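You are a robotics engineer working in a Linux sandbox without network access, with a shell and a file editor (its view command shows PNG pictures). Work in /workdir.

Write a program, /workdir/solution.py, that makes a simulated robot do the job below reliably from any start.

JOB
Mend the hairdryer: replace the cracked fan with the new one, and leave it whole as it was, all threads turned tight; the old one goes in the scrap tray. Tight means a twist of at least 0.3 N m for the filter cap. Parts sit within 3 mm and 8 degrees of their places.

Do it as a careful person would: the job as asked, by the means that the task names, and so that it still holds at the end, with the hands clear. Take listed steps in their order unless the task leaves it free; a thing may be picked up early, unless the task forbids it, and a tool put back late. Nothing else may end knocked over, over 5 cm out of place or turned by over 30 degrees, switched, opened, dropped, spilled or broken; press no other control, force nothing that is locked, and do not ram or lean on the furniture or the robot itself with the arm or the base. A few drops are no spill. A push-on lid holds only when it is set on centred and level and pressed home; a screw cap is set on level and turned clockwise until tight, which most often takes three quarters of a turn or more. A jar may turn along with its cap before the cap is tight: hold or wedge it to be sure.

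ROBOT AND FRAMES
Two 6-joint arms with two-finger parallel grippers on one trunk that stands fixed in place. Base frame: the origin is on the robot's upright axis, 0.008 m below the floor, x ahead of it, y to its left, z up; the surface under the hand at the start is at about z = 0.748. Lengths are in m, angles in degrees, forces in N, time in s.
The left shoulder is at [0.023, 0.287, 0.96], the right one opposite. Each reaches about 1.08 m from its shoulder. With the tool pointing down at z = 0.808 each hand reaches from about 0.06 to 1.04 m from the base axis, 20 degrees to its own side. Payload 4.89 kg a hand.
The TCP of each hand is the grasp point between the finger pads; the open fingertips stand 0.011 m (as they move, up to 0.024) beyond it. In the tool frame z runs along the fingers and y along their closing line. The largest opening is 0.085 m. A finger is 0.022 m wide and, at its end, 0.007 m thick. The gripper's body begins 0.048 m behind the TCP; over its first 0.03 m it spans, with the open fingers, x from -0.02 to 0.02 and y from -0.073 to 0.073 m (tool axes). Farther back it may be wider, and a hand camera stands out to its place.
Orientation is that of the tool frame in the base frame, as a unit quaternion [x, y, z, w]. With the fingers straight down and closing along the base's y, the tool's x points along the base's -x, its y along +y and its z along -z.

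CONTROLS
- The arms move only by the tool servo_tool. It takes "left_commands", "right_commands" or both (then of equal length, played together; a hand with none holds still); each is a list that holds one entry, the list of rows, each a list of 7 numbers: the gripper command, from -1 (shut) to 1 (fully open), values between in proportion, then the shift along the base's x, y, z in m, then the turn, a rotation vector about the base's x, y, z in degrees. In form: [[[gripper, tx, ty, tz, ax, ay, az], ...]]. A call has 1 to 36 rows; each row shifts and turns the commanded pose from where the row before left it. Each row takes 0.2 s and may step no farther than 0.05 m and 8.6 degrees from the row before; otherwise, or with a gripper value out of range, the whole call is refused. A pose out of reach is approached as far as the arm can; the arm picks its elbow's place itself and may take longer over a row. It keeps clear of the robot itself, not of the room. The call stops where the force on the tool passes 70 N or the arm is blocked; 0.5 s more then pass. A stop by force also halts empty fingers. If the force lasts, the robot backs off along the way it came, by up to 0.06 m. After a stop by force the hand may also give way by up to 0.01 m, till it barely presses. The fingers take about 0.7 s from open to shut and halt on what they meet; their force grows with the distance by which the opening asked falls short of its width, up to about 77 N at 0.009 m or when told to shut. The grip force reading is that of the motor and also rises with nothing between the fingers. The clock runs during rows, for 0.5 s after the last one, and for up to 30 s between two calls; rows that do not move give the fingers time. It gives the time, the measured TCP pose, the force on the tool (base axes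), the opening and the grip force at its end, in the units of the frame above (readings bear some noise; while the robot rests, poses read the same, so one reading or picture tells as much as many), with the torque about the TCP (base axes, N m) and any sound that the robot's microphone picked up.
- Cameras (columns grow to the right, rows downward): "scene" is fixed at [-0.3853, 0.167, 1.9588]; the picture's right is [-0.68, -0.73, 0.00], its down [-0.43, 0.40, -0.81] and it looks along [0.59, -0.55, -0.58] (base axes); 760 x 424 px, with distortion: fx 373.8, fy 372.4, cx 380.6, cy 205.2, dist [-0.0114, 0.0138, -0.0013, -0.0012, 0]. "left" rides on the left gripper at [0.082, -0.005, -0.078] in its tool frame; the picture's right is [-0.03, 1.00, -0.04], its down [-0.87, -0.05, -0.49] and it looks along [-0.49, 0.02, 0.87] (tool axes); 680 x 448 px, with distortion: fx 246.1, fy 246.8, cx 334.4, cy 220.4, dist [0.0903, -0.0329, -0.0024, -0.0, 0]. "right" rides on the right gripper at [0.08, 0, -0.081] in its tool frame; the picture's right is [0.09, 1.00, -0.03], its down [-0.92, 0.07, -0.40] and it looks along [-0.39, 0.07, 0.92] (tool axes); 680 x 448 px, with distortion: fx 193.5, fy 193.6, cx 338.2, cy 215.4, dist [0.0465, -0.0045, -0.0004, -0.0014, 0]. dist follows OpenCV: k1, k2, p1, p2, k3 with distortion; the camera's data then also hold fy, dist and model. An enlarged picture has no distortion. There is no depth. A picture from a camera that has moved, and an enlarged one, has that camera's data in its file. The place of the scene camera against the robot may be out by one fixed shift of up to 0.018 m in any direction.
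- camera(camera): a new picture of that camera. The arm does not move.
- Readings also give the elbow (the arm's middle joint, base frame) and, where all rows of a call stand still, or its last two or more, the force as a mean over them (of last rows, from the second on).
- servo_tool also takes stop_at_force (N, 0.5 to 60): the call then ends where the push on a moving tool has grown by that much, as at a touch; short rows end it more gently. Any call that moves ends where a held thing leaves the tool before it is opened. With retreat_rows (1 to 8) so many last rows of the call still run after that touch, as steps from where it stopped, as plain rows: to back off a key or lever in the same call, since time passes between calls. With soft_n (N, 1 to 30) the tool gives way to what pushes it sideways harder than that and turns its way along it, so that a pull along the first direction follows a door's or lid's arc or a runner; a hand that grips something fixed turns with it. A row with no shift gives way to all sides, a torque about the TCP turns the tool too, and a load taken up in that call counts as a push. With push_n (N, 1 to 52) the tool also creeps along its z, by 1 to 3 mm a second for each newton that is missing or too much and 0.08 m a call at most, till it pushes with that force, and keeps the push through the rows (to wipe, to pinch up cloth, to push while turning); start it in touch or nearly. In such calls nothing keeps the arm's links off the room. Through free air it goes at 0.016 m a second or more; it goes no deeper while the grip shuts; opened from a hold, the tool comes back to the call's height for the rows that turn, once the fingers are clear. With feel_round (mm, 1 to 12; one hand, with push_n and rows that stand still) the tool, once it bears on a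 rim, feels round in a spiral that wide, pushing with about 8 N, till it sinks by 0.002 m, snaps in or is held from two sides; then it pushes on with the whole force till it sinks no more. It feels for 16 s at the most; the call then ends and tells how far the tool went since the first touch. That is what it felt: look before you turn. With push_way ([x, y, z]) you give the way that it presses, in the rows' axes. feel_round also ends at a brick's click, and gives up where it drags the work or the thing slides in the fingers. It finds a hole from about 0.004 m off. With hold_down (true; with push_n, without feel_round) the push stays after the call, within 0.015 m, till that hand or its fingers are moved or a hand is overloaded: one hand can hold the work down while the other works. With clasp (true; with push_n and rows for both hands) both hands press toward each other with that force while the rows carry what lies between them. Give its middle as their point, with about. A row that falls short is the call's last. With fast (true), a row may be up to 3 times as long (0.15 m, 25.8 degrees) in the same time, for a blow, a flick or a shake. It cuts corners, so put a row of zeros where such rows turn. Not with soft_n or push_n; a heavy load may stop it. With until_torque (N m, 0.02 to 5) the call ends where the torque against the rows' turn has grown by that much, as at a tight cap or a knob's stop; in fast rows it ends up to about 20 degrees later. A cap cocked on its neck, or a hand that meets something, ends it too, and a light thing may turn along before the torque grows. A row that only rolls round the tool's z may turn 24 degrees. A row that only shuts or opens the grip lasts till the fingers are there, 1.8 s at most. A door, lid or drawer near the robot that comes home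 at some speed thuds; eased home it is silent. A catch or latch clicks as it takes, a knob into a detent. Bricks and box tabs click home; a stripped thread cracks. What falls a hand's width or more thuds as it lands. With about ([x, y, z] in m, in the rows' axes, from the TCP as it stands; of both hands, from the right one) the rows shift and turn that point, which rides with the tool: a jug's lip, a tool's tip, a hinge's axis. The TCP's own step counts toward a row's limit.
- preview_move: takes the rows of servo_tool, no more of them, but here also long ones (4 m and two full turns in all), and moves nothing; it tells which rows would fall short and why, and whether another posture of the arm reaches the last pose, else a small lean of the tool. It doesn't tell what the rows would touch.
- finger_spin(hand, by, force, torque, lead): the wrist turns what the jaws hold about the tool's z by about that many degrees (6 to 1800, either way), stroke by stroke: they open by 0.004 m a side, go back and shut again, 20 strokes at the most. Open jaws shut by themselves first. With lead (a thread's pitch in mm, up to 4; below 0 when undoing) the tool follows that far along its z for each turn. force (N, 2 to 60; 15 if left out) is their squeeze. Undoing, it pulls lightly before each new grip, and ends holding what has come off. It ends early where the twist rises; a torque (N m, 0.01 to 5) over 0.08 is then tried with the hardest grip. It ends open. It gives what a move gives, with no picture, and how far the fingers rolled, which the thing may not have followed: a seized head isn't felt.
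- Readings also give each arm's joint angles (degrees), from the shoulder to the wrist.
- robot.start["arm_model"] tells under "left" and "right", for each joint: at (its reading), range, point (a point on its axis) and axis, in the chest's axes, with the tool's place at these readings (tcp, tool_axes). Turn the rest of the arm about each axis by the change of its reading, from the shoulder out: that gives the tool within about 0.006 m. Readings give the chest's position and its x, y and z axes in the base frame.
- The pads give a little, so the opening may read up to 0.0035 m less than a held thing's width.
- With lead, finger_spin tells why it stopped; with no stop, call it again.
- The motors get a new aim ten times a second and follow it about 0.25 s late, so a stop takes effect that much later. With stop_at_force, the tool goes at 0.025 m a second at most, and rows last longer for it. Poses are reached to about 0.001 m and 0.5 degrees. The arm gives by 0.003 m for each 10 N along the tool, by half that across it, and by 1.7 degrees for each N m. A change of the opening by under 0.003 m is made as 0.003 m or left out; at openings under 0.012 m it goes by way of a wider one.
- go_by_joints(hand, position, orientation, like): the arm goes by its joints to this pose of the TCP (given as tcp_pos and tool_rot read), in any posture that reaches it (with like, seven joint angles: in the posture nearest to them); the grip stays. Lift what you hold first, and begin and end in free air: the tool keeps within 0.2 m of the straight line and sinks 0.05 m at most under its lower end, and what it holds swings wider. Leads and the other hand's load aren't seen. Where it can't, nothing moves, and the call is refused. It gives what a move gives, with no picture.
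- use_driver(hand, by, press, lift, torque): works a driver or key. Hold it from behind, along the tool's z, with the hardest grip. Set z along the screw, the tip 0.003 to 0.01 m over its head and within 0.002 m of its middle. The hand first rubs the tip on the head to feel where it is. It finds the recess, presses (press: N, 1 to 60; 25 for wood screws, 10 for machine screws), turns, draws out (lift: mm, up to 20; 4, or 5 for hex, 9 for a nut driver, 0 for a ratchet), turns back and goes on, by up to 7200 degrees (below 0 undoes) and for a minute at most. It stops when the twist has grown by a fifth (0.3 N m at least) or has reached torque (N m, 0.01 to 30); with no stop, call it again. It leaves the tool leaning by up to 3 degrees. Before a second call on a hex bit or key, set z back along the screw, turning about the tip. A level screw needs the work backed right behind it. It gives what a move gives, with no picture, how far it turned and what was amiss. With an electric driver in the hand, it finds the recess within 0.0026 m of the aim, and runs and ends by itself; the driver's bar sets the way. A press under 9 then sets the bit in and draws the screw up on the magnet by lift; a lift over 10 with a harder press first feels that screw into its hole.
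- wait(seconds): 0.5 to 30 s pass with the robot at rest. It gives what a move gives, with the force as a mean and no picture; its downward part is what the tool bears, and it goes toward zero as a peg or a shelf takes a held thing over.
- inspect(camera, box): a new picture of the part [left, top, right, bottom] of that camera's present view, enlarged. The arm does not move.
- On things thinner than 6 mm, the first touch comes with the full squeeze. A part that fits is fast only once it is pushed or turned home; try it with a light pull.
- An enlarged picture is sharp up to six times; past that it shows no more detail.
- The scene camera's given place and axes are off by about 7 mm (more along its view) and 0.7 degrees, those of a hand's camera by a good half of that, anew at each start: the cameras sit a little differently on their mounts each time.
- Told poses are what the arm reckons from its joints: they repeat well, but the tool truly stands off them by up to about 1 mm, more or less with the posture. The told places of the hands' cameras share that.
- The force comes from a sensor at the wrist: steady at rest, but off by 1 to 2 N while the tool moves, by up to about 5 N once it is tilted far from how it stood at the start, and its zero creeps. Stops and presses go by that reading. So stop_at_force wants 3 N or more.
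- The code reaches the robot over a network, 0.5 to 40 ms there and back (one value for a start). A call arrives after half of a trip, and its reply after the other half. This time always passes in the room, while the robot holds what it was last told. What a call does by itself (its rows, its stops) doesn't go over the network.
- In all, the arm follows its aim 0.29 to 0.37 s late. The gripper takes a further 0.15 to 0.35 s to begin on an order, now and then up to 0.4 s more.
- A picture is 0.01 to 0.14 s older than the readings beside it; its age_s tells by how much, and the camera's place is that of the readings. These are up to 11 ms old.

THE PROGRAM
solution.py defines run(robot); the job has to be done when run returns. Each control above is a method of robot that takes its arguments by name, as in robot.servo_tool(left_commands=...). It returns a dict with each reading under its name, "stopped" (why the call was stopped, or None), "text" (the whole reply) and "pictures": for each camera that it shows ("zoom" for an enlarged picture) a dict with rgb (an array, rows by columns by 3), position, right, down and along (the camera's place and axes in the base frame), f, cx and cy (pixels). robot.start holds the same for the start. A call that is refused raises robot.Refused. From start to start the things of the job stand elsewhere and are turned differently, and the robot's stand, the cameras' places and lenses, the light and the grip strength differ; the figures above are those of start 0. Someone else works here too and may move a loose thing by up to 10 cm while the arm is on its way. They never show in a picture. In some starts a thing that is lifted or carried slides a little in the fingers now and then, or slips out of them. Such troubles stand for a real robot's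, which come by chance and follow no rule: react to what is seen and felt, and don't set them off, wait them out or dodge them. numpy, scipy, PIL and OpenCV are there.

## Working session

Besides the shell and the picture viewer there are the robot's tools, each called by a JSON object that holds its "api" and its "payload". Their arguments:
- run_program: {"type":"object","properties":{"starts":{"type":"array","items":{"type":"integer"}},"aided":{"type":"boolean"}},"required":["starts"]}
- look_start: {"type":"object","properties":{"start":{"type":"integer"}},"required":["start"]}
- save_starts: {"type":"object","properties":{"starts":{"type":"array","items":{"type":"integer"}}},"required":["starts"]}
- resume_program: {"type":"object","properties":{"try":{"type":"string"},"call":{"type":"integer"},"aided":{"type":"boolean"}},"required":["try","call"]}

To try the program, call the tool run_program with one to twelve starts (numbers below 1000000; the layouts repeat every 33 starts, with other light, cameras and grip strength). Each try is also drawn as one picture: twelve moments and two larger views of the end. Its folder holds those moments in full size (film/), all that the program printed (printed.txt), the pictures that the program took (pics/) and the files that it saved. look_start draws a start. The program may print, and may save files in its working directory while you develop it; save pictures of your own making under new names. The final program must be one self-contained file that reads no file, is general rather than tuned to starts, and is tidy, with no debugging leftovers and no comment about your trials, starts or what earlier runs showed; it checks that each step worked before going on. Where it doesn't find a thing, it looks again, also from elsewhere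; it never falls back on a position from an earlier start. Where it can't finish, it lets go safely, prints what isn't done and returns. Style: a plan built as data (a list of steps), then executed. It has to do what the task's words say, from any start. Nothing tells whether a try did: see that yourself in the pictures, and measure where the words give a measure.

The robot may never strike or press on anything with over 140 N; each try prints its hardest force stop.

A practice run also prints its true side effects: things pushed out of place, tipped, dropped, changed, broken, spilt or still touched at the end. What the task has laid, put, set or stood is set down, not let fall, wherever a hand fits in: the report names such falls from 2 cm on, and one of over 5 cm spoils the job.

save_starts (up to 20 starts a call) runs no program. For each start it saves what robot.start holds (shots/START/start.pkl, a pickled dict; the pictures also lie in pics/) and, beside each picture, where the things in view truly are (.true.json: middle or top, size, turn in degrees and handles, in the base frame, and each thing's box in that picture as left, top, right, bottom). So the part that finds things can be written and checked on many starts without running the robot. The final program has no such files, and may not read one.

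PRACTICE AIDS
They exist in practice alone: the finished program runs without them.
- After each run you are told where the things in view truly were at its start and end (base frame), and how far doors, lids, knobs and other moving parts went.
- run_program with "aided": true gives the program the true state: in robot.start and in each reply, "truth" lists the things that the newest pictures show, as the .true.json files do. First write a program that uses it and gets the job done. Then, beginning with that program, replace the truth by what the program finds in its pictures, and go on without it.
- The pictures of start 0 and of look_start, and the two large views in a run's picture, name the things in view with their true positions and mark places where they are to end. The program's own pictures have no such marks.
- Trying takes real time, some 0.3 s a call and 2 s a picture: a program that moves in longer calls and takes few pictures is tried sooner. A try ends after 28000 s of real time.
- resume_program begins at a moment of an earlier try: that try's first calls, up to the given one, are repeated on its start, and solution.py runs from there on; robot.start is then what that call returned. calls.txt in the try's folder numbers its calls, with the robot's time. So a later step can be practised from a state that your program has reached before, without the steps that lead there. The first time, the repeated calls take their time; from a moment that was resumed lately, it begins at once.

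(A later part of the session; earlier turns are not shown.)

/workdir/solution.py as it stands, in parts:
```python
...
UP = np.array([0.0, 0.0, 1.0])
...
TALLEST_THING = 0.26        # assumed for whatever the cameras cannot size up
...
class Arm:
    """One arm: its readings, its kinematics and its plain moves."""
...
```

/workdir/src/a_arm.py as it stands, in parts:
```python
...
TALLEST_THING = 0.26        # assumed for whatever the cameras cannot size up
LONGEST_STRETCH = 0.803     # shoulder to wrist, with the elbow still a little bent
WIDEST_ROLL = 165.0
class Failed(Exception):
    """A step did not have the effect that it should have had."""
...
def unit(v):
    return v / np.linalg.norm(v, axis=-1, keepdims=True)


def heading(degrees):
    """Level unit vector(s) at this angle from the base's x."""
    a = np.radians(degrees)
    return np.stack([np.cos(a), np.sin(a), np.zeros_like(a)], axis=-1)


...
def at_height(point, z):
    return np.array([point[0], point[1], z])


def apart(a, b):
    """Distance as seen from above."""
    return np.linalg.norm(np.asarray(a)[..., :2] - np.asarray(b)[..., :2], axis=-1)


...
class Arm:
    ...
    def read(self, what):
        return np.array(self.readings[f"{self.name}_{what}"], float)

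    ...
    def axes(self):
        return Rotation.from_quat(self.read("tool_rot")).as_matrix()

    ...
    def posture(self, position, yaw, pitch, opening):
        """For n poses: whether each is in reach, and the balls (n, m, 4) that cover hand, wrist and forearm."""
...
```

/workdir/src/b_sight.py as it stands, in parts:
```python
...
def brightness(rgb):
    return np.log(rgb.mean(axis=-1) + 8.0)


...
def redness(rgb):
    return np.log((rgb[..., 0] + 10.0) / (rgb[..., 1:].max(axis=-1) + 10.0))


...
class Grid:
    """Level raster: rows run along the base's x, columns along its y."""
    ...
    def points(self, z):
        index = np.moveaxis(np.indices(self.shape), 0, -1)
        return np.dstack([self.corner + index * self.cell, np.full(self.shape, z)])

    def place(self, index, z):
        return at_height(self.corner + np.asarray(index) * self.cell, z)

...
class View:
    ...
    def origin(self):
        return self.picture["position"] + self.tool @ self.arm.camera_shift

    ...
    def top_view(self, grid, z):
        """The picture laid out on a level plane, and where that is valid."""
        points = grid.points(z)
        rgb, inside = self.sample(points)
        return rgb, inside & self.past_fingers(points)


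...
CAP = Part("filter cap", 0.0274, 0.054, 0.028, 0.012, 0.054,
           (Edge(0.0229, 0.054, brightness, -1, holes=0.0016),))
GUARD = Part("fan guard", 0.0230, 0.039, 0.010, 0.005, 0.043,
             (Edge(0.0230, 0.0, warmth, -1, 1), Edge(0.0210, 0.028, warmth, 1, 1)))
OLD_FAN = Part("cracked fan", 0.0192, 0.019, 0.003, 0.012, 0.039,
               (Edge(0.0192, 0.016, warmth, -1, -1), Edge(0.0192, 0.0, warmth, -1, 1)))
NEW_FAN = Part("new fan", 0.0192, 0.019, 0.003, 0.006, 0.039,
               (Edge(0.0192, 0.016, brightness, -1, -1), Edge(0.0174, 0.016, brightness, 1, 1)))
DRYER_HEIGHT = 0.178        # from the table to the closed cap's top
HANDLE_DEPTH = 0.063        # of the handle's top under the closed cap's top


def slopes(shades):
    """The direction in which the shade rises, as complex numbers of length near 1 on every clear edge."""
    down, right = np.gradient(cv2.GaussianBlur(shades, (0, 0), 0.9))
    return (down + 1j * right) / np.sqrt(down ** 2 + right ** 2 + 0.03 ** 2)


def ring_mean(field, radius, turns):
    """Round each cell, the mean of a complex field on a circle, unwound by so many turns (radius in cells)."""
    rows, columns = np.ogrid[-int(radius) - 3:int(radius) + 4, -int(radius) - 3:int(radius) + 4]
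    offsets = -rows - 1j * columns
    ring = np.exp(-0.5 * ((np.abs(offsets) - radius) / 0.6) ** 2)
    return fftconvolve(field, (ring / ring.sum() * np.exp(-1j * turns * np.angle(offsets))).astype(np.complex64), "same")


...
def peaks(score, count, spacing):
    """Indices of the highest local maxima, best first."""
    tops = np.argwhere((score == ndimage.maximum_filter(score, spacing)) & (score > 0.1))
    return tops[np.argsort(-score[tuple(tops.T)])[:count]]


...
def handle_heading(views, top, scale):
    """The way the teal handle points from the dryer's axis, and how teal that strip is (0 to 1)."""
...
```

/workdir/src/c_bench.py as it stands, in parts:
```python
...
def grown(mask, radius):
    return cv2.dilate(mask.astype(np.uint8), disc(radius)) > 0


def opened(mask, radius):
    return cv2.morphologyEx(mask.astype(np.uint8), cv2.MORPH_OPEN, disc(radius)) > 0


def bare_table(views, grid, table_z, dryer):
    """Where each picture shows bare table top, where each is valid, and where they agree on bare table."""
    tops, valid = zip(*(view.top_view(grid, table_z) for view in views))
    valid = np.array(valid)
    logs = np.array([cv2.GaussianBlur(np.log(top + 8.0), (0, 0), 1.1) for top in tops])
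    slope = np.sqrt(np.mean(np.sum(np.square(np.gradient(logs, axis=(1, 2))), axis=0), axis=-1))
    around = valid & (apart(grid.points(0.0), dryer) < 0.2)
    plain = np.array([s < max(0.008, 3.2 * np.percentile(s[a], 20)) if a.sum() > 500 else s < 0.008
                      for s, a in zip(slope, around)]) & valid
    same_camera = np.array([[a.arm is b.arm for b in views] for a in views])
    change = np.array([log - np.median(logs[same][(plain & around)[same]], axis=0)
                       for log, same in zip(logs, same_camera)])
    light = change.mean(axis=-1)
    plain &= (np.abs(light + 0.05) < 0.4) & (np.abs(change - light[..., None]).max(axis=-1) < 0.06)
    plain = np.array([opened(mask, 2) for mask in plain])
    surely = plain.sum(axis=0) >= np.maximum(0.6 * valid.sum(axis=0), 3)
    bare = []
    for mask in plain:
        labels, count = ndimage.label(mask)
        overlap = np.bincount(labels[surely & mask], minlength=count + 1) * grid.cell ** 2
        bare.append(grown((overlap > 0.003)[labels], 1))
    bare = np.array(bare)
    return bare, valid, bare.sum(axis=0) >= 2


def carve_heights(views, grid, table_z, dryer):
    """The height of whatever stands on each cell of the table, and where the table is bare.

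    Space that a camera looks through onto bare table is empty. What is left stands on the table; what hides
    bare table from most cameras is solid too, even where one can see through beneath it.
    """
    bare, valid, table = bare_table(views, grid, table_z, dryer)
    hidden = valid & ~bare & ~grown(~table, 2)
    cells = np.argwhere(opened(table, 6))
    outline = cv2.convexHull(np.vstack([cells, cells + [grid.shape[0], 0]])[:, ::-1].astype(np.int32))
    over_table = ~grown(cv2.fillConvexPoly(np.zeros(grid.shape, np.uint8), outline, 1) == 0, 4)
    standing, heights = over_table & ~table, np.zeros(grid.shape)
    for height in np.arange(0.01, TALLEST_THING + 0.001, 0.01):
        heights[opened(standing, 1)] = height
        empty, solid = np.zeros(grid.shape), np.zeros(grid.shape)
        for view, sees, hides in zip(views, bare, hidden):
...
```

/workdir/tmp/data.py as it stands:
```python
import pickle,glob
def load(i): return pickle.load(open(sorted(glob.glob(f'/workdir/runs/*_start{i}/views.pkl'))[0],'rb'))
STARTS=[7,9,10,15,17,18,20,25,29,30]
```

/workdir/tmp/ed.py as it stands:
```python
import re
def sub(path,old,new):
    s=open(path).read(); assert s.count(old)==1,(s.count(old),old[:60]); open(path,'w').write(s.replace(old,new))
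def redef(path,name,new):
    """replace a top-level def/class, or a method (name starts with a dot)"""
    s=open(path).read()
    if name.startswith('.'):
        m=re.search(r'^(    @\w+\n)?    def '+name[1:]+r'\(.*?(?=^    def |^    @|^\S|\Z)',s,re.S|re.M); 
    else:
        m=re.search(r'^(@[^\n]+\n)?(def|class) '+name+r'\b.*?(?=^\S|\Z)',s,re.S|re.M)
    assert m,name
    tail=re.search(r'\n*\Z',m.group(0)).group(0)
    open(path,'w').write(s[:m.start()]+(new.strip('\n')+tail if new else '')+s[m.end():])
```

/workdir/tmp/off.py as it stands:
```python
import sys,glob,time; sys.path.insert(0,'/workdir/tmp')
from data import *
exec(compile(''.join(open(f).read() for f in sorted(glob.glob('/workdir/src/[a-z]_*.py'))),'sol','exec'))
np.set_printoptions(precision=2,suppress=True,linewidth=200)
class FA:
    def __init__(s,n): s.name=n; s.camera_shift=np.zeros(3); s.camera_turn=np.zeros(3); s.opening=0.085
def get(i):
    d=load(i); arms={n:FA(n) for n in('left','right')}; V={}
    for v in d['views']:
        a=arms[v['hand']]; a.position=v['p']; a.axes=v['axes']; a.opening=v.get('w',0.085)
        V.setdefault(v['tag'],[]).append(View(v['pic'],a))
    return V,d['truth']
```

View /workdir/tmp/a.png

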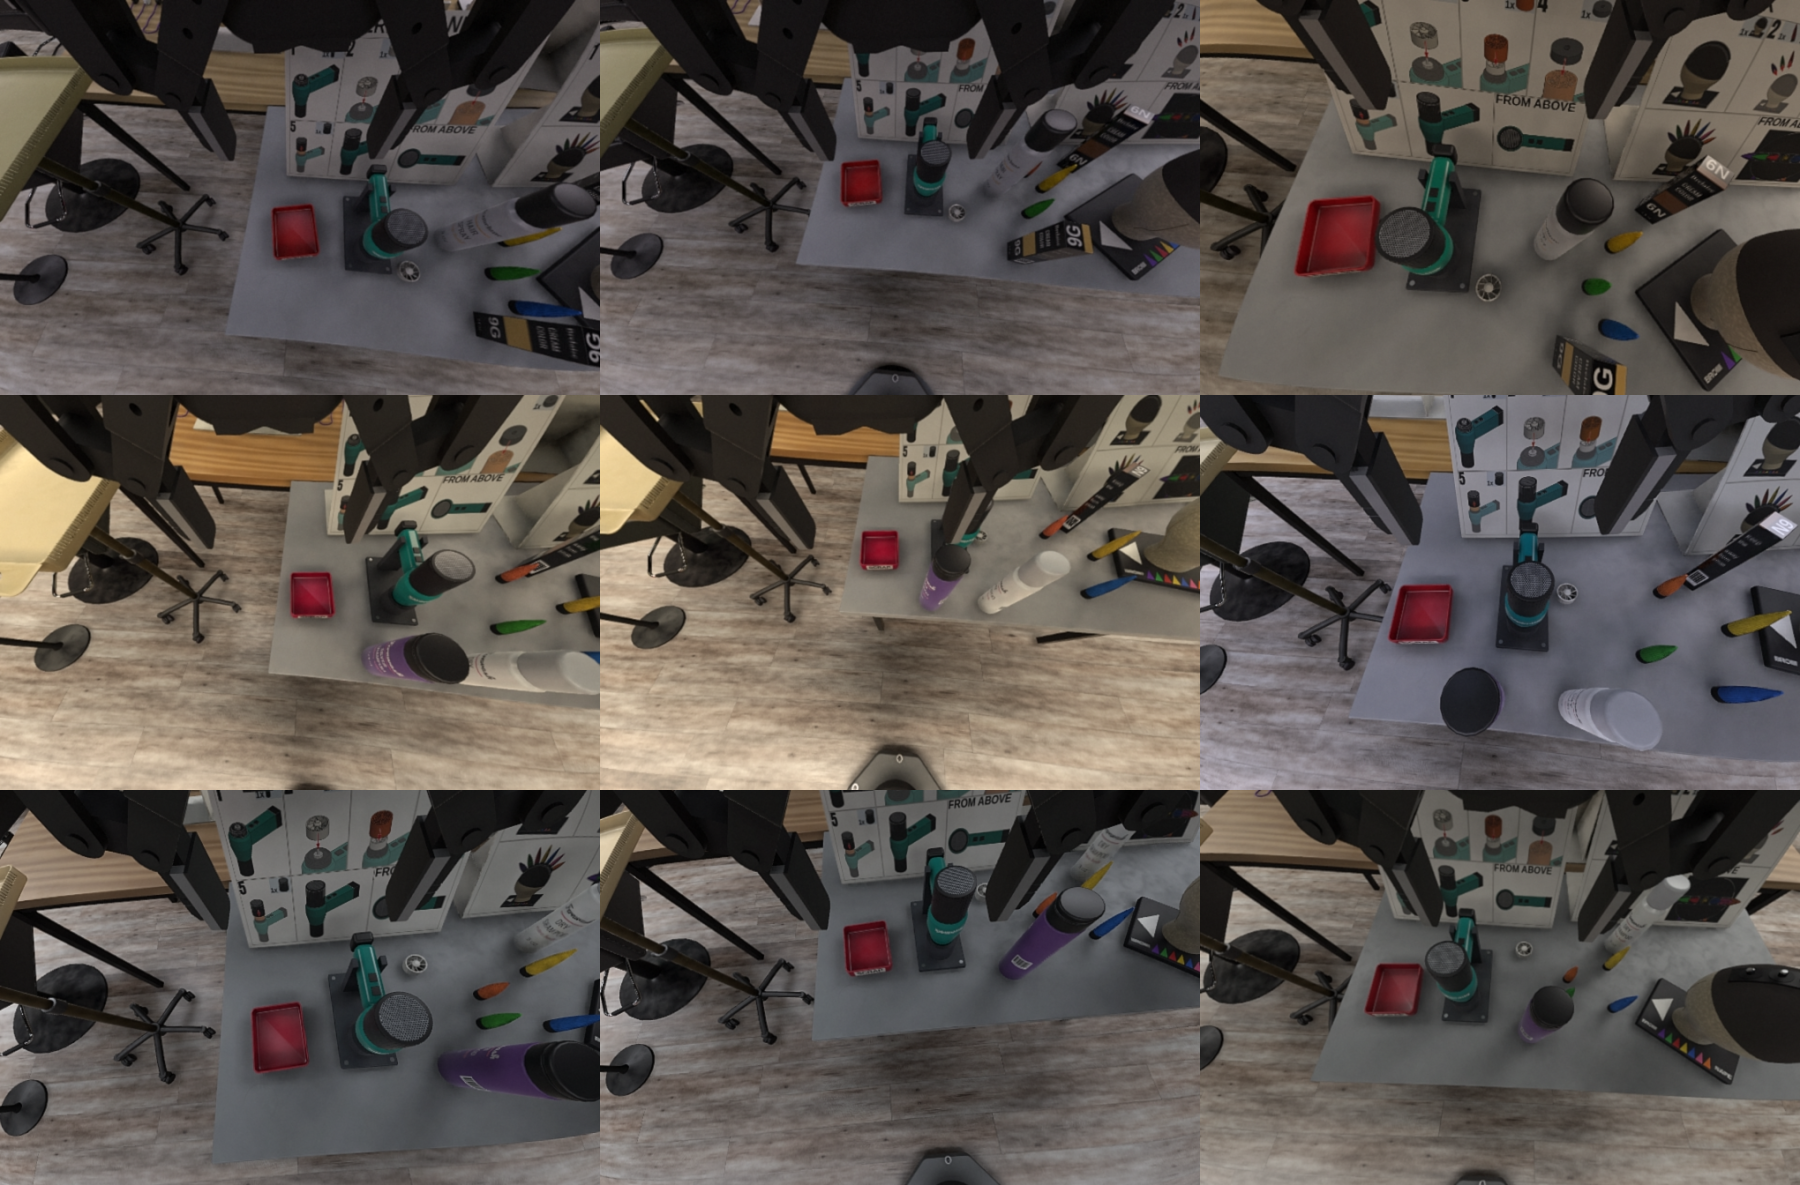

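```bash
cd /workdir/tmp && cat > t6.py <<'E'
from off import *
def ray(v,u,w):
    p=v.picture; K=np.array([[p['f'],0,p['cx']],[0,p['fy'],p['cy']],[0,0,1]])
    x=cv2.undistortPoints(np.array([[[679-u*680/600,447-w*448/395]]]),K,np.array(p['dist']))[0,0]
    return v.origin,unit(v.axes@np.r_[x,1])
def tri(rs):
    A=sum(np.eye(3)-np.outer(d,d) for o,d in rs); b=sum((np.eye(3)-np.outer(d,d))@o for o,d in rs); X=np.linalg.solve(A,b)
    return X,[np.linalg.norm(np.cross(X-o,d)) for o,d in rs]
np.set_printoptions(precision=3)
V,th=get(15); print(tri([ray(V['survey'][3],40,175),ray(V['survey'][5],112,92)]),th['filter cap']['centre'],th['scrap tray']['centre'])
V,th=get(25); print(tri([ray(V['survey'][3],24,85),ray(V['survey'][10],18,42)]),th['filter cap']['centre'])
for i in STARTS:
    V,th=get(i); print(i,np.array(th['dryer leaflet']['centre'])-th['filter cap']['centre'],th['dryer leaflet']['yaw'],th['filter cap']['yaw'],np.array(th['scrap tray']['centre'])-th['filter cap']['centre'],th['scrap tray']['size'],th['scrap tray inside'])
E
python t6.py
```

```text
(array([0.773, 0.167, 1.04 ]), [np.float64(0.02778263360209847), np.float64(0.027782633602098223)]) [0.847, -0.195, 0.9] [0.875, -0.006, 0.76]
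(array([1.265, 0.936, 0.768]), [np.float64(0.00027755363882092285), np.float64(0.00027755363882105225)]) [0.818, 0.075, 0.907]
7 [ 0.264 -0.033 -0.021] -95.0 -94.0 [ 0.038  0.156 -0.136] [0.098, 0.116, 0.026] {'name': 'scrap tray inside', 'top': [0.817, 0.042, 0.742], 'size': [0.092, 0.11], 'yaw': -84.0}
9 [ 0.307 -0.011 -0.014] -89.0 -87.0 [ 0.051 -0.121 -0.136] [0.097, 0.116, 0.028] {'name': 'scrap tray inside', 'top': [0.832, -0.118, 0.741], 'size': [0.092, 0.11], 'yaw': -116.0}
10 [ 0.296  0.011 -0.017] -91.0 -87.0 [-0.004  0.157 -0.136] [0.101, 0.111, 0.026] {'name': 'scrap tray inside', 'top': [0.788, 0.203, 0.753], 'size': [0.095, 0.105], 'yaw': -98.0}
15 [ 0.297 -0.082 -0.027] -94.0 -97.0 [ 0.028  0.189 -0.14 ] [0.102, 0.112, 0.028] {'name': 'scrap tray inside', 'top': [0.875, -0.006, 0.75], 'size': [0.096, 0.107], 'yaw': -92.0}
17 [ 0.286 -0.013 -0.015] -94.0 -96.0 [ 0.019  0.186 -0.142] [0.103, 0.117, 0.028] {'name': 'scrap tray inside', 'top': [0.856, 0.018, 0.739], 'size': [0.097, 0.111], 'yaw': -82.0}
18 [ 0.278 -0.017 -0.017] -90.0 -90.0 [-0.002  0.182 -0.139] [0.101, 0.115, 0.026] {'name': 'scrap tray inside', 'top': [0.781, 0.26, 0.748], 'size': [0.095, 0.109], 'yaw': -71.0}
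20 [ 0.281 -0.039 -0.026] -91.0 -94.0 [ 0.045  0.147 -0.135] [0.101, 0.114, 0.027] {'name': 'scrap tray inside', 'top': [0.835, -0.008, 0.752], 'size': [0.095, 0.108], 'yaw': -85.0}
25 [ 0.311  0.026 -0.026] -87.0 -86.0 [ 0.005  0.157 -0.145] [0.097, 0.116, 0.027] {'name': 'scrap tray inside', 'top': [0.823, 0.232, 0.752], 'size': [0.092, 0.11], 'yaw': -83.0}
29 [ 0.3    0.029 -0.031] -88.0 -94.0 [ 0.051  0.156 -0.141] [0.104, 0.113, 0.028] {'name': 'scrap tray inside', 'top': [0.819, 0.034, 0.74], 'size': [0.098, 0.107], 'yaw': -111.0}
30 [ 0.291  0.041 -0.019] -82.0 -87.0 [-0.004  0.193 -0.141] [0.104, 0.112, 0.028] {'name': 'scrap tray inside', 'top': [0.801, 0.298, 0.737], 'size': [0.098, 0.107], 'yaw': -89.0}
```

```bash
cd /workdir/tmp && cat > t5.py <<'E'
from off import *
rows=[]
for i in (15,18):
    V,th=get(i)
    rows.append(np.hstack([cv2.resize(V['survey'][k].rgb[::-1,::-1,::-1].astype(np.uint8),(600,395),interpolation=cv2.INTER_AREA) for k in (0,1,2)]))
cv2.imwrite('a.png',np.vstack(rows))
E
python t5.py
```

```text
(no output)
```

View /workdir/tmp/a.png

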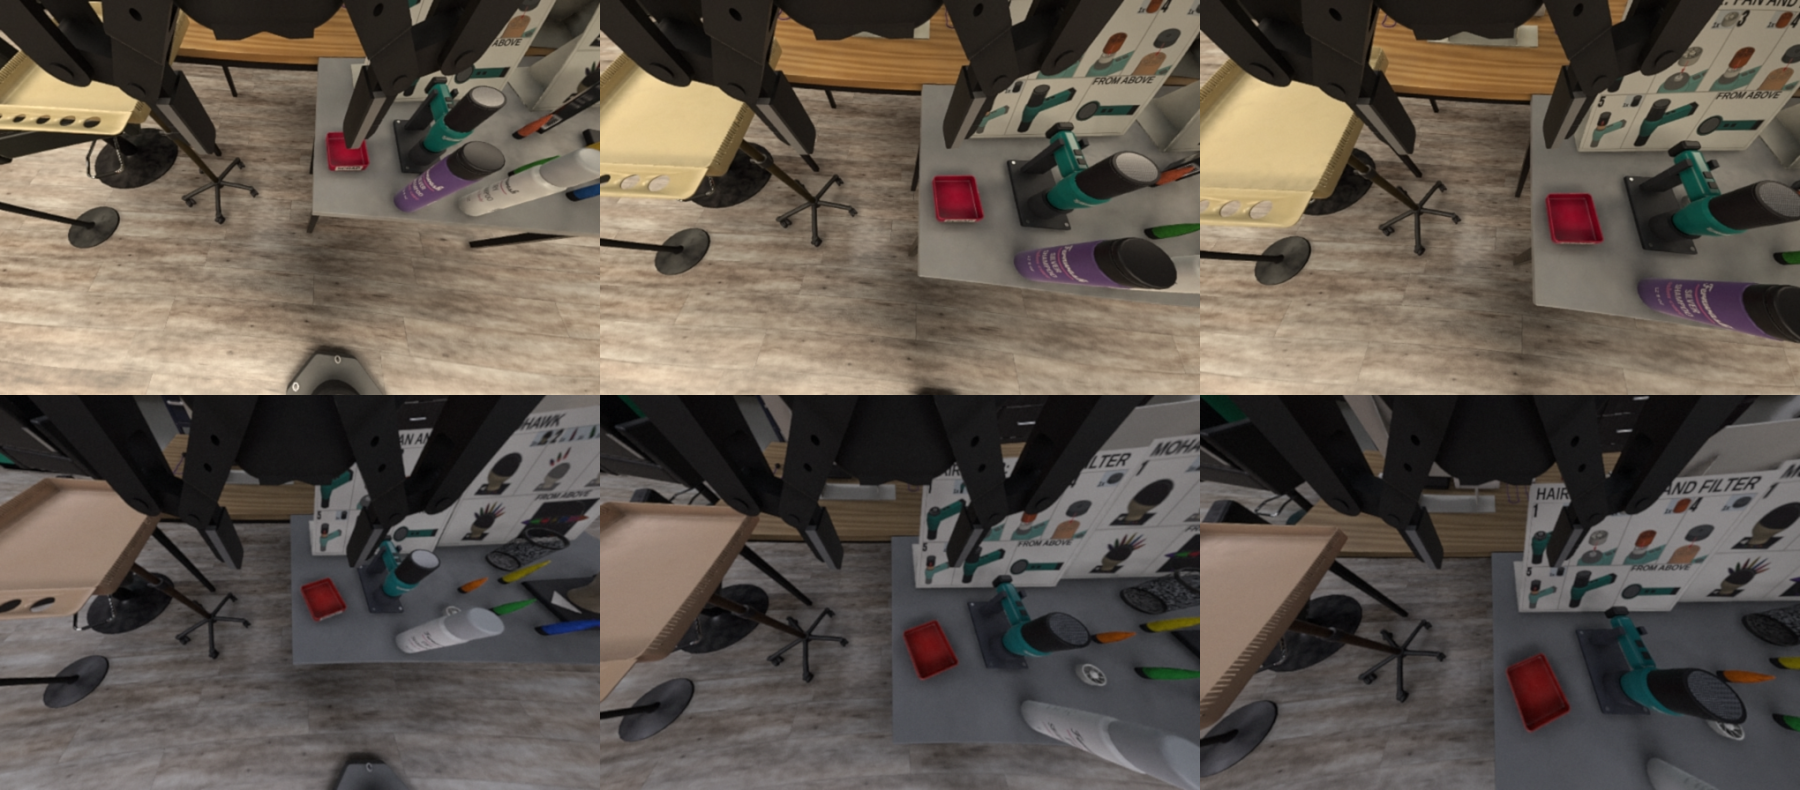

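```bash
cd /workdir/tmp && sed -i '/^V,th=get(15)/,$d' t6.py && cat >> t6.py <<'E'
V,th=get(15); print(tri([ray(V['survey'][0],122,133),ray(V['survey'][1],90,200),ray(V['survey'][2],95,225)]),th['filter cap']['centre'],th['scrap tray']['centre'])
V,th=get(18); print(tri([ray(V['survey'][1],157,118),ray(V['survey'][2],147,137)]),th['filter cap']['centre'])
E
python t6.py
```

```text
(array([0.851, 0.483, 0.865]), [np.float64(0.0024678785224058497), np.float64(0.003086858196721023), np.float64(0.002861073425142851)]) [0.847, -0.195, 0.9] [0.875, -0.006, 0.76]
(array([1.203, 0.783, 0.827]), [np.float64(0.001861117232564505), np.float64(0.0018611172325648175)]) [0.783, 0.078, 0.896]
```

```bash
cd /workdir/tmp && cat > t7.py <<'E'
from off import *
import json,pickle,types
np.set_printoptions(precision=3)
for i in range(33):
    th={}
    for f in glob.glob(f'/workdir/shots/{i}/pics/*.true.json'):
        d=json.load(open(f)); d=d.get('things',d) if isinstance(d,dict) else d
        for t in d: th[t['name']]=t
    st=pickle.load(open(f'/workdir/shots/{i}/start.pkl','rb')); rb=types.SimpleNamespace(start=st)
    arms=[Arm(rb,n,dict(st)) for n in('left','right')]
    c=at_height(th['filter cap']['centre'],th['filter cap']['foot_top_z'][1])
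    out=[]
    for a in arms:
        for p in (0,15,30):
            z=np.arange(-0.2,0.4,0.005); ok=a.posture(c+z[:,None]*UP,-a.side*20,p,.085)[0]
            out.append(int(z[ok].max()*1e3) if ok.any() else None)
    print(i,c,out, arms[0].shoulder if i==0 else '')
E
python t7.py
```

```text
0 [ 0.777 -0.088  0.926] [20, 195, 325, 220, 335, 400] [0.06 0.42 0.96]
1 [ 0.819 -0.051  0.929] [-34, 165, 300, 115, 260, 375] 
2 [0.749 0.113 0.926] [270, 375, 400, 45, 210, 330] 
3 [ 0.792 -0.026  0.916] [95, 250, 365, 155, 290, 400] 
4 [ 0.781 -0.133  0.925] [-124, 130, 275, 240, 355, 400] 
5 [ 0.737 -0.082  0.909] [135, 275, 390, 285, 390, 400] 
6 [0.835 0.147 0.926] [165, 295, 400, None, -54, 165] 
7 [ 0.779 -0.114  0.915] [-34, 170, 305, 245, 355, 400] 
8 [ 0.749 -0.171  0.926] [-119, 130, 270, 300, 400, 400] 
9 [0.781 0.003 0.914] [155, 290, 400, 145, 285, 395] 
10 [0.792 0.046 0.926] [165, 295, 400, 55, 220, 340] 
11 [ 0.812 -0.007  0.91 ] [80, 240, 365, 100, 255, 375] 
12 [ 0.817 -0.013  0.934] [35, 205, 330, 70, 230, 350] 
13 [ 0.773 -0.014  0.936] [125, 265, 375, 155, 285, 395] 
14 [0.742 0.107 0.912] [290, 395, 400, 85, 240, 360] 
15 [ 0.847 -0.195  0.927] [None, None, 30, 170, 295, 400] 
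16 [ 0.759 -0.034  0.909] [155, 290, 400, 220, 340, 400] 
17 [ 0.837 -0.168  0.919] [None, None, 130, 180, 310, 400] 
18 [0.783 0.078 0.924] [205, 325, 400, 25, 200, 325] 
19 [ 0.83  -0.044  0.924] [-59, 160, 295, 90, 240, 360] 
20 [ 0.79  -0.155  0.924] [None, 75, 235, 240, 355, 400] 
21 [ 0.814 -0.002  0.917] [75, 235, 355, 80, 240, 360] 
22 [0.757 0.075 0.913] [250, 365, 400, 105, 255, 370] 
23 [0.837 0.172 0.925] [175, 305, 400, None, None, 115] 
24 [ 0.81  -0.045  0.916] [20, 200, 330, 140, 280, 395] 
25 [0.818 0.075 0.936] [130, 270, 380, -109, 130, 275] 
26 [0.78  0.007 0.923] [150, 285, 395, 135, 275, 385] 
27 [ 0.804 -0.155  0.922] [None, 40, 215, 225, 340, 400] 
28 [ 0.809 -0.002  0.939] [65, 220, 340, 70, 225, 345] 
29 [ 0.768 -0.122  0.919] [-19, 175, 310, 260, 370, 400] 
30 [0.805 0.105 0.916] [195, 320, 400, -149, 135, 280] 
31 [0.814 0.025 0.922] [105, 255, 370, 35, 210, 335] 
32 [0.814 0.037 0.935] [105, 250, 365, 5, 185, 315] 
```

```bash
cd /workdir && cat tmp/e8.py; cat runs/014_start0/printed.txt | cut -c1-330 | head -70
```

```text
def pull(robot,A):
    A.go([0.777,-0.088,0.95]); A.grip(0.05); A.go([0.777,-0.088,0.914],step=0.01); A.grip(0.034)
    A.by([0,0,0.004],step=0.001); A.say('  pull')
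    A.by([0,0,-0.004],step=0.001); A.grip(0.05); A.go([0.777,-0.088,0.95]);
def run(robot):
    A=Arm(robot,'right')
    pull(robot,A)
    A.grip(0); A.go([0.777,-0.088,0.936]); A.by([0,0,-0.01],step=0.001,stop_at_force=4); A.say('touch')
    A.rows([[A.g,0,0,0,0,0,0]]*25,push_n=52); A.say(f'press')
    A.by([0,0,-0.005],step=0.001); A.say('more')
    A.by([0,0,0.04])
    show(robot.camera(camera='right'),('new fan',))
    pull(robot,A)
    A.go([0.66,-0.16,0.96]); A.grip(0.06); A.go([0.66,-0.16,0.782]); A.grip(0.042)
    A.go([0.66,-0.16,0.96]); A.go([0.777,-0.088,0.96]); A.go([0.777,-0.088,0.945])
    A.by([0,0,-0.035],step=0.002,stop_at_force=4); A.say('guard')
    A.grip(0.06); A.by([0,0,0.06])
    show(robot.camera(camera='right'),('guard',))
    A.go([0.661,-0.05,0.97],pose(90,0)); A.grip(0.055); A.go([0.661,-0.05,0.772]); A.grip(0.040); A.say('filter')
    A.go([0.661,-0.05,0.97]); A.go([0.777,-0.088,0.97],pose(0,0)); A.go([0.777,-0.088,0.95]); 
    A.by([0,0,-0.015],step=0.002,stop_at_force=4); A.say('filter'); A.grip(0.055); A.by([0,0,0.06])
    r=robot.camera(camera='right'); show(r,('filter',)); c=truth(r,'filter cap')['centre']
    A.go([c[0],c[1],0.99]); A.grip(0.075); A.go([c[0],c[1],0.795]); A.grip(0); A.go([c[0],c[1],0.99]); A.go([0.777,-0.088,0.99],pose(60,0));A.go([0.777,-0.088,0.975])
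    A.by([0,0,-0.06],step=0.003,stop_at_force=4); A.say('cap')
    show(robot.camera(camera='right'),('cap',))
    for i in range(10):
        A.rows([[A.g,0,0,0,0,0,-8]]*15,push_n=4,until_torque=0.5); A.say('turn'); print((A.R*DOWN.inv()).as_rotvec(degrees=True).round(1))
        st=A.last['stopped']
        if st: show(robot.camera(camera='right'),('cap','hairdryer')); break
        A.grip(0.07); A.go(None,pose(60,0)); A.grip(0)
    A.grip(0.08); A.by([0,0,0.06]); show(robot.camera(camera='right'))
  pull [ 0.7768 -0.0882  0.9178] F [ 0.3 -0.1  0. ] Tz -0.02 w 0.0371 18.0  
touch [ 0.7774 -0.0876  0.9307] F [0.4 0.1 1.5] Tz 0.01 w 0.0 61.7 stopped in row 9 (right hand): the force on the tool changed 
press [ 0.7771 -0.0873  0.9291] F [-7.6 -2.1 50.5] Tz 0.0 w 0.0 66.5  {'heard': 'snap'}
more [ 0.777  -0.0873  0.9291] F [-9.5 -3.1 59.9] Tz 0.01 w 0.0 67.1  
    new fan [0.777, -0.088, 0.896] [0.038, 0.038, 0.019] 75.0 0 [0.887, 0.906] {}
  pull [ 0.7769 -0.0888  0.9164] F [ 0.  -0.3 -5.4] Tz -0.01 w 0.0371 19.0  
guard [ 0.777  -0.088   0.9175] F [ 0.4 -0.1  0.7] Tz 0.02 w 0.0457 20.7 stopped in row 17 (right hand): the force on the tool change 
    fan guard [0.777, -0.088, 0.9] [0.046, 0.046, 0.035] -84.0 0 [0.883, 0.918] {}
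filter [ 0.6608 -0.0512  0.7724] F [0.5 0.2 0.3] Tz 0.01 w 0.04 0.0  
filter [ 0.7778 -0.0883  0.9349] F [ 0.3 -0.3  0.4] Tz 0.01 w 0.04 0.4  
    lint filter [0.777, -0.088, 0.917] [0.042, 0.042, 0.011] 179.0 0 [0.911, 0.922] {}
    filter cap [0.66, 0.043, 0.775] [0.055, 0.055, 0.054] -85.0 0 [0.748, 0.802] {}
cap [ 0.7772 -0.0878  0.9248] F [-0.3 -0.6  0.7] Tz 0.03 w 0.0544 75.0 stopped in row 19 (right hand): the force on the tool change 
    filter cap [0.777, -0.088, 0.905] [0.055, 0.055, 0.054] -25.0 1 [0.878, 0.932] {}
turn [ 0.777  -0.0884  0.9236] F [-0.3  0.3  2.3] Tz 0.03 w 0.0544 74.5  
[ -0.4  -0.6 -60.3]
turn [ 0.7771 -0.0888  0.9215] F [-1.  -1.2  4.1] Tz 0.02 w 0.0536 75.2  
[  0.    0.1 -59.7]
turn [ 0.7775 -0.0887  0.9191] F [-1.7 -2.   6. ] Tz 0.03 w 0.0544 75.0  
[ -0.2   0.1 -60.1]
turn [ 0.7768 -0.0884  0.9155] F [-1.6 -1.6  5.1] Tz 0.03 w 0.0544 75.1  
[  0.   -0.1 -59.8]
turn [ 0.7771 -0.0886  0.9135] F [-0.9 -0.9  2.3] Tz 0.02 w 0.0536 74.4  
[  0.1   0.  -59.9]
turn [ 0.7777 -0.0884  0.9117] F [-2.2 -1.5  3.8] Tz 0.03 w 0.0544 75.1  
[ -0.5   0.  -60. ]
turn [ 0.7765 -0.0878  0.9096] F [-3.5 -1.9  0.9] Tz -0.26 w 0.0536 69.6 stopped in row 7 (right hand): the torque grew by the amount 
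[-0.2  0.  20.5]
    filter cap [0.777, -0.088, 0.899] [0.055, 0.055, 0.054] -59.0 0 [0.872, 0.926] {}
    cordless hairdryer [0.834, -0.087, 0.828] [0.062, 0.177, 0.138] -89.0 0 [0.758, 0.897] {}
    fan guard [0.777, -0.088, 0.9] [0.046, 0.046, 0.035] -85.0 0 [0.883, 0.918] {}
    lint filter [0.778, -0.088, 0.917] [0.042, 0.042, 0.011] 178.0 0 [0.911, 0.922] {}
    new fan [0.777, -0.088, 0.896] [0.038, 0.038, 0.019] 74.0 0 [0.887, 0.906] {}
    filter cap [0.777, -0.088, 0.899] [0.055, 0.055, 0.054] -58.0 0 [0.872, 0.926] {}
    cracked fan [0.789, 0.074, 0.761] [0.038, 0.038, 0.019] -88.0 0 [0.752, 0.771] {}
    cordless hairdryer [0.834, -0.088, 0.828] [0.062, 0.177, 0.138] -89.0 0 [0.759, 0.897] {}
```

```bash
cd /workdir && cat > tmp/p1.py <<'E'
import sys; sys.path.insert(0,'/workdir/tmp')
from ed import *
P='/workdir/src/c_bench.py'
s=open(P).read()
s=s[:s.index('def bare_table')]+'''def bare_table(views, grid, table_z, dryer):
    """Where each picture shows bare table top, where each is valid, and how far the table reaches."""
    tops, valid = zip(*(view.top_view(grid, table_z) for view in views))
    valid = np.array(valid)
    logs = np.array([cv2.GaussianBlur(np.log(top + 8.0), (0, 0), 1.1) for top in tops])
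    slope = np.sqrt(np.mean(np.sum(np.square(np.gradient(logs, axis=(1, 2))), axis=0), axis=-1))
    around = valid & (apart(grid.points(0.0), dryer) < 0.2)
    plain = np.array([s < max(0.008, 3.2 * np.percentile(s[a], 20)) if a.sum() > 500 else s < 0.008
                      for s, a in zip(slope, around)]) & valid
    same_camera = np.array([[a.arm is b.arm for b in views] for a in views])
    change = np.array([log - np.median(logs[same][(plain & around)[same]], axis=0)
                       for log, same in zip(logs, same_camera)])
    light = change.mean(axis=-1)
    plain &= (np.abs(light + 0.05) < 0.4) & (np.abs(change - light[..., None]).max(axis=-1) < 0.06)
    plain = np.array([opened(mask, 2) for mask in plain])
    surely = large_patches(opened(plain.sum(axis=0) >= np.maximum(0.5 * valid.sum(axis=0), 3), 4), grid)
    extent = hull(np.argwhere(surely), grid)
    bare = [grown(large_patches(mask & grown(extent, 6), grid, surely), 1) for mask in plain]
    return np.array(bare), valid, extent


def carve_heights(views, grid, table_z, dryer):
    """The height of whatever stands on each cell of the table, and where the table is bare.

    Space that a camera looks through onto bare table is empty; what is left stands on the table.
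    """
    bare, valid, extent = bare_table(views, grid, table_z, dryer)
    table = bare.sum(axis=0) >= 2
    hidden = valid & ~bare & ~grown(~table, 2)
    cells = np.argwhere(extent)
    standing = ~grown(~hull(np.vstack([cells, cells + [grid.shape[0], 0]]), grid), 4) & ~table
    heights = np.zeros(grid.shape)
    for height in np.arange(0.01, TALLEST_THING + 0.001, 0.01):
        heights[opened(standing, 1)] = height
        empty, solid = np.zeros(grid.shape), np.zeros(grid.shape)
        for view, sees, hides in zip(views, bare, hidden):
            spread = (view.origin[2] - table_z) / (view.origin[2] - table_z - height)
            row, column = grid.index(view.origin) * (1 - spread)
            onto_table = np.array([[spread, 0.0, column], [0.0, spread, row]])
            for votes, mask in ((empty, sees), (solid, hides)):
                votes += cv2.warpAffine(mask.astype(np.uint8), onto_table, grid.shape[::-1],
                                        flags=cv2.INTER_NEAREST | cv2.WARP_INVERSE_MAP)
        standing &= empty <= solid / 4
    return heights, table


@dataclass
class Block:
    """An upright box with rounded corners (or a cylinder) that stands on the table; hollow: its wall alone."""
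    top: np.ndarray
    radius: float = 0.0
    half_size: tuple = (0.0, 0.0)
    yaw: float = 0.0
    hollow: bool = False

    def outside(self, points):
        """How far points lie outside the outline as seen from above; negative inside."""
        local = np.abs((points - self.top) @ heading(np.array([self.yaw, self.yaw + 90.0])).T) - self.half_size
        return np.linalg.norm(np.maximum(local, 0.0), axis=-1) + np.minimum(local.max(axis=-1), 0.0) - self.radius

    def distance(self, points):
        beside, above = self.outside(points), np.maximum(points[..., 2] - self.top[2], 0.0)
        return np.hypot(beside if self.hollow else np.maximum(beside, 0.0), above)


def round_tops(views, grid, table_z):
    """Tall round things, found by their lids: these show where clear or table-grey walls do not."""
    heights, radii = np.arange(0.13, TALLEST_THING, 0.006), np.arange(0.02, 0.064, 0.0025)
    best, best_radius, blocks = [], [], []
    for height in heights:
        field, seen = 0.0, 1.5
        for view in views:
            rgb, valid = view.top_view(grid, table_z + height)
            field, seen = field + slopes(brightness(rgb)) ** 2 * valid, seen + valid
        rings = np.array([ring_mean((field / seen).astype(np.complex64), r / grid.cell, 2).real for r in radii])
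        best.append(rings.max(axis=0))
        best_radius.append(radii[rings.argmax(axis=0)])
    best, best_radius = np.dstack(best), np.dstack(best_radius)
    for index in peaks(best * (best > 0.3), 12, 21):
        top, radius = grid.place(index[:2], table_z + heights[index[2]]), best_radius[tuple(index)]
        lid, knob = Block(top + 0.005 * UP, radius + 0.004), Block(top + 0.75 * radius * UP, 0.4 * radius)
        blocks += [lid, knob] if radius > 0.04 else [lid]
    return blocks


def find_tray(views, grid, table_z):
    """The red patch of a tray's size, or None."""
    red, seen = 0.0, 0.0
    for view in views:
        rgb, valid = view.top_view(grid, table_z + 0.7 * TRAY_RIM)
        red, seen = red + ((redness(rgb) > 0.28) & valid), seen + valid
    labels, count = ndimage.label(opened(ndimage.binary_fill_holes(red > 0.45 * seen), 0.004 / grid.cell))
    for label in range(1, count + 1):
        cells = np.argwhere(labels == label).astype(np.float32)
        middle, size, yaw = cv2.minAreaRect(cells)
        if 0.075 < min(size) * grid.cell and max(size) * grid.cell < 0.15 and len(cells) > 0.6 * size[0] * size[1]:
            return Block(grid.place(middle, table_z + TRAY_RIM), 0.0, np.array(size) * grid.cell / 2 - 0.003, yaw, True)
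    return None


class Bench:
    """What is known of the table, the dryer in its stand, the tray, the parts and the other things around them."""

    def __init__(self, views, top, table_z):
        self.top, self.table_z = top, table_z
        self.scale = (top[2] - table_z) / DRYER_HEIGHT
        self.heading = handle_heading(views, top, self.scale)[0]
        self.feet = {part: self.seat(part) for part in (CAP, GUARD, OLD_FAN)}
        self.grid = Grid(top, np.array([0.32, 0.5]), 0.0025)
        self.tray = find_tray(views, self.grid, table_z)
        if self.tray is None:
            raise Failed("the scrap tray is not to be seen")
        self.plate = self.dryer_block(0.0395, 0.167, half_size=(0.0845, 0.045))
        self.dryer = [self.dryer_block(0.0, 0.058, 0.031), self.dryer_block(0.0, 0.028, 0.025),
                      self.dryer_block(0.0725, HANDLE_DEPTH - 0.004, half_size=(0.0725, 0.024))]
        self.heights, self.bare = carve_heights(views, self.grid, table_z, top)
        for block in round_tops(views, Grid(top, np.array([0.22, 0.32]), 0.0025), table_z):
            if apart(block.top, top) > 0.07:
                self.heights = np.maximum(self.heights, self.cells_of(block) * (block.top[2] - table_z))
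        self.bare &= self.heights == 0
        self.distances = None
        self.account_for(self.cells_of(self.plate, 0.028) | self.cells_of(self.tray, 0.035))

    def dryer_block(self, along, depth, radius=0.0, half_size=(0.0, 0.0)):
        top = self.top + self.scale * (along * heading(self.heading) - depth * UP)
        return Block(top, self.scale * radius, self.scale * np.array(half_size), self.heading)

    def part_block(self, part):
        return Block(self.feet[part] + self.scale * part.height * UP, self.scale * part.radius)

    def cells_of(self, block, margin=0.0):
        return block.outside(self.grid.points(0.0)) < margin

    def seat(self, part):
        return self.top - self.scale * part.seat * UP

    def on_dryer(self, part):
        return part in self.feet and apart(self.feet[part], self.top) < 0.01

    def account_for(self, cells):
        """Strike cells from the map of unknown things, as what stands there (and shades the table) is known."""
        self.heights[cells] = 0.0
        coarse = ndimage.maximum_filter(self.heights, 2)[::2, ::2]
        levels = np.arange(0.0, TALLEST_THING + 0.1, 2 * self.grid.cell)
        free = (levels > coarse[..., None]) | (coarse[..., None] == 0)
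        self.distances = ndimage.distance_transform_edt(free, sampling=2 * self.grid.cell)

    def clearance(self, balls, touching=False):
        """For each set of balls, the narrowest gap. With touching, the fingers may come up to the dryer."""
        centres, radii = balls[..., :3], balls[..., 3]
        above = centres[..., 2] - self.table_z
        index = np.dstack([self.grid.index(centres), above / self.grid.cell]) / 2
        others = [ndimage.map_coordinates(self.distances, np.moveaxis(index, -1, 0), order=1, mode="nearest"),
                  self.tray.distance(centres), self.plate.distance(centres)]
        dryer = [block.distance(centres) for block in self.dryer]
        for part in self.feet:
            (dryer if self.on_dryer(part) else others).append(self.part_block(part).distance(centres))
        near, far = ([above] + dryer, others) if touching else ([above], others + dryer)
        gaps = np.minimum(np.min(far, axis=0), np.where(radii < 0.02, np.inf, np.min(near, axis=0)))
        return np.min(gaps - radii, axis=-1)
'''
s=s.replace('''def bare_table''','''def hull(cells, grid):
    outline = cv2.convexHull(cells[:, ::-1].astype(np.int32))
    return cv2.fillConvexPoly(np.zeros(grid.shape, np.uint8), outline, 1) > 0


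def large_patches(mask, grid, within=True):
    """The connected patches of a mask that have a palm's area or more within another mask."""
    labels, count = ndimage.label(mask)
    return (np.bincount(labels[mask & within], minlength=count + 1) * grid.cell ** 2 > 0.003)[labels]


def bare_table''',1)
open(P,'w').write(s)
sub('/workdir/src/b_sight.py','''HANDLE_DEPTH = 0.063        # of the handle's top under the closed cap's top
''','''HANDLE_DEPTH = 0.063        # of the handle's top under the closed cap's top
TRAY_FLOOR, TRAY_RIM = 0.004, 0.028
''')
E
python tmp/p1.py && cd tmp && cat > t2.py <<'E'
from off import *
ims=[]
for i in (list(map(int,sys.argv[1:])) or STARTS):
    V,th=get(i); t=time.time()
    c=at_height(th['filter cap']['centre'],th['filter cap']['foot_top_z'][1]); tz=th['new fan']['foot_top_z'][0]
    B=Bench(V['survey'],c,tz); grid=B.grid
    B.feet[NEW_FAN]=at_height(th['new fan']['centre'],tz); B.account_for(B.cells_of(B.part_block(NEW_FAN),0.02))
    H,T=B.heights,B.bare
    print(i,'%.1fs'%(time.time()-t))
    im=cv2.applyColorMap((H/0.26*255).clip(0,255).astype(np.uint8),cv2.COLORMAP_JET); im[H==0]=(60,60,60); im[(H==0)&T]=(170,170,170)
    for v in load(i)['views']:
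      for x in v['truth']:
        if 'centre' in x and x['name'] not in('dryer leaflet','cordless hairdryer','scrap tray'):
            r,cc=grid.index(x['centre']); cv2.circle(im,(int(cc),int(r)),int(x['size'][0]/2/.0025),(255,255,255),1)
    im=im[::-1,::-1].copy(); cv2.putText(im,str(i),(3,250),0,0.7,(0,255,255),2); ims.append(im)
while len(ims)%4: ims.append(ims[0]*0)
cv2.imwrite('a.png',np.vstack([np.hstack(ims[i:i+4]) for i in range(0,len(ims),4)]))
E
python t2.py
```

```text
7 2.6s
9 2.3s
10 2.1s
15 2.2s
17 2.3s
18 2.2s
20 2.2s
25 2.3s
29 2.4s
30 2.4s
```

View /workdir/tmp/a.png

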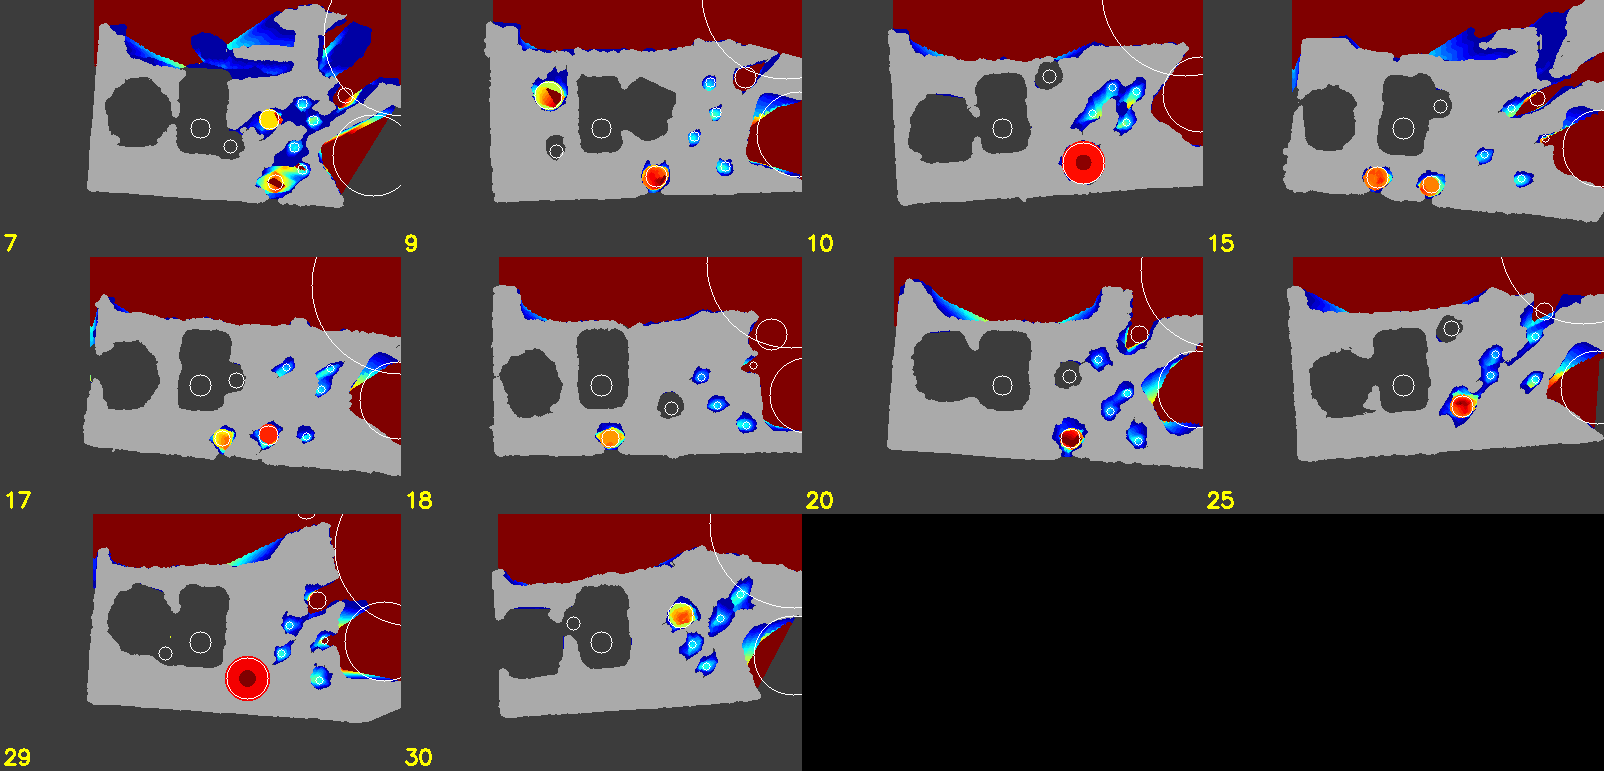

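```bash
cd /workdir && python - <<'E'
import sys; sys.path.insert(0,'/workdir/tmp')
from ed import *
P='/workdir/src/c_bench.py'
sub(P,'''        self.bare &= self.heights == 0
''','''        beyond = (self.grid.points(0.0) - top) @ heading(self.heading) - SEEN_FROM_ABOVE
        self.heights = np.maximum(self.heights, np.clip(3 * beyond, 0.0, TALLEST_THING))
        self.bare &= self.heights == 0
''')
sub('/workdir/src/a_arm.py','''LONGEST_STRETCH = 0.803''','''SEEN_FROM_ABOVE = 0.18      # how far behind the dryer's axis the cameras can size things up
LONGEST_STRETCH = 0.806''')
E
cd tmp && cat > t8.py <<'E'
from off import *
for i in (list(map(int,sys.argv[1:])) or STARTS):
    V,th=get(i)
    c=at_height(th['filter cap']['centre'],th['filter cap']['foot_top_z'][1]); tz=th['new fan']['foot_top_z'][0]
    B=Bench(V['survey'],c,tz); seen={}
    for v in load(i)['views']:
        for x in v['truth']:
            if 'centre' in x and not any(k in x['name'] for k in('leaflet','hairdryer','tray','fan','filter')) and apart(x['centre'],c)<0.3: seen[tuple(x['centre'])]=x
    s=''
    for x in seen.values():
        r=min(x['size'][:2])/2*(0.0 if 'spike' in x['name'] or 'jar' in x['name'] else 0.8)
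        P=at_height(x['centre'],x['foot_top_z'][1])+r*heading(np.arange(0,360,45.))
        d=B.clearance(np.c_[P,np.zeros(8)][:,None])
        s+=' %s(h%d):%d'%(x['name'].split()[-1],(x['foot_top_z'][1]-tz)*1e3,d.max()*1e3)
    print(i,s)
E
python t8.py
```

```text
7  box(h155):0 spike(h93):0 can(h209):35 spike(h83):0 spike(h97):0 spike(h71):0
9  massager(h158):10 bottle(h190):1 spike(h88):0 spike(h103):1 spike(h75):0
10  jar(h252):0 spike(h77):0 spike(h65):0
15  bottle(h190):0 can(h190):2 spike(h81):0 spike(h69):0
17  can(h209):0 box(h155):0 spike(h90):0 spike(h69):1
18  can(h190):5 spike(h67):2 spike(h78):0
20  can(h209):0 spike(h80):0 spike(h68):0
25  bottle(h189):0 spike(h76):0 spike(h64):0
29  jar(h253):0 spike(h82):0 spike(h71):0
30  duster(h141):0 spike(h81):0 spike(h91):0
```

```bash
cd /workdir && python - <<'E'
import sys; sys.path.insert(0,'/workdir/tmp')
from ed import *
P='/workdir/src/c_bench.py'
sub(P,'''    for index in peaks(best * (best > 0.3), 12, 21):
        top, radius = grid.place(index[:2], table_z + heights[index[2]]), best_radius[tuple(index)]
''','''    nearby = ndimage.maximum_filter(best, (5, 5, 1))
    for row, column, level in peaks(best * (best > 0.3), 12, 21):
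        top = grid.place((row, column), table_z + heights[nearby[row, column] > 0.22].max())
        radius = best_radius[row, column, level]
''')
E
cd tmp; python t8.py 7 9 15 18 29
```

```text
7  box(h155):0 spike(h93):0 can(h209):0 spike(h83):0 spike(h97):0 spike(h71):0
9  massager(h158):0 bottle(h190):0 spike(h88):0 spike(h103):1 spike(h75):0
15  bottle(h190):0 can(h190):2 spike(h81):0 spike(h69):0
18  can(h190):0 spike(h67):2 spike(h78):0
29  jar(h253):0 spike(h82):0 spike(h71):0
```

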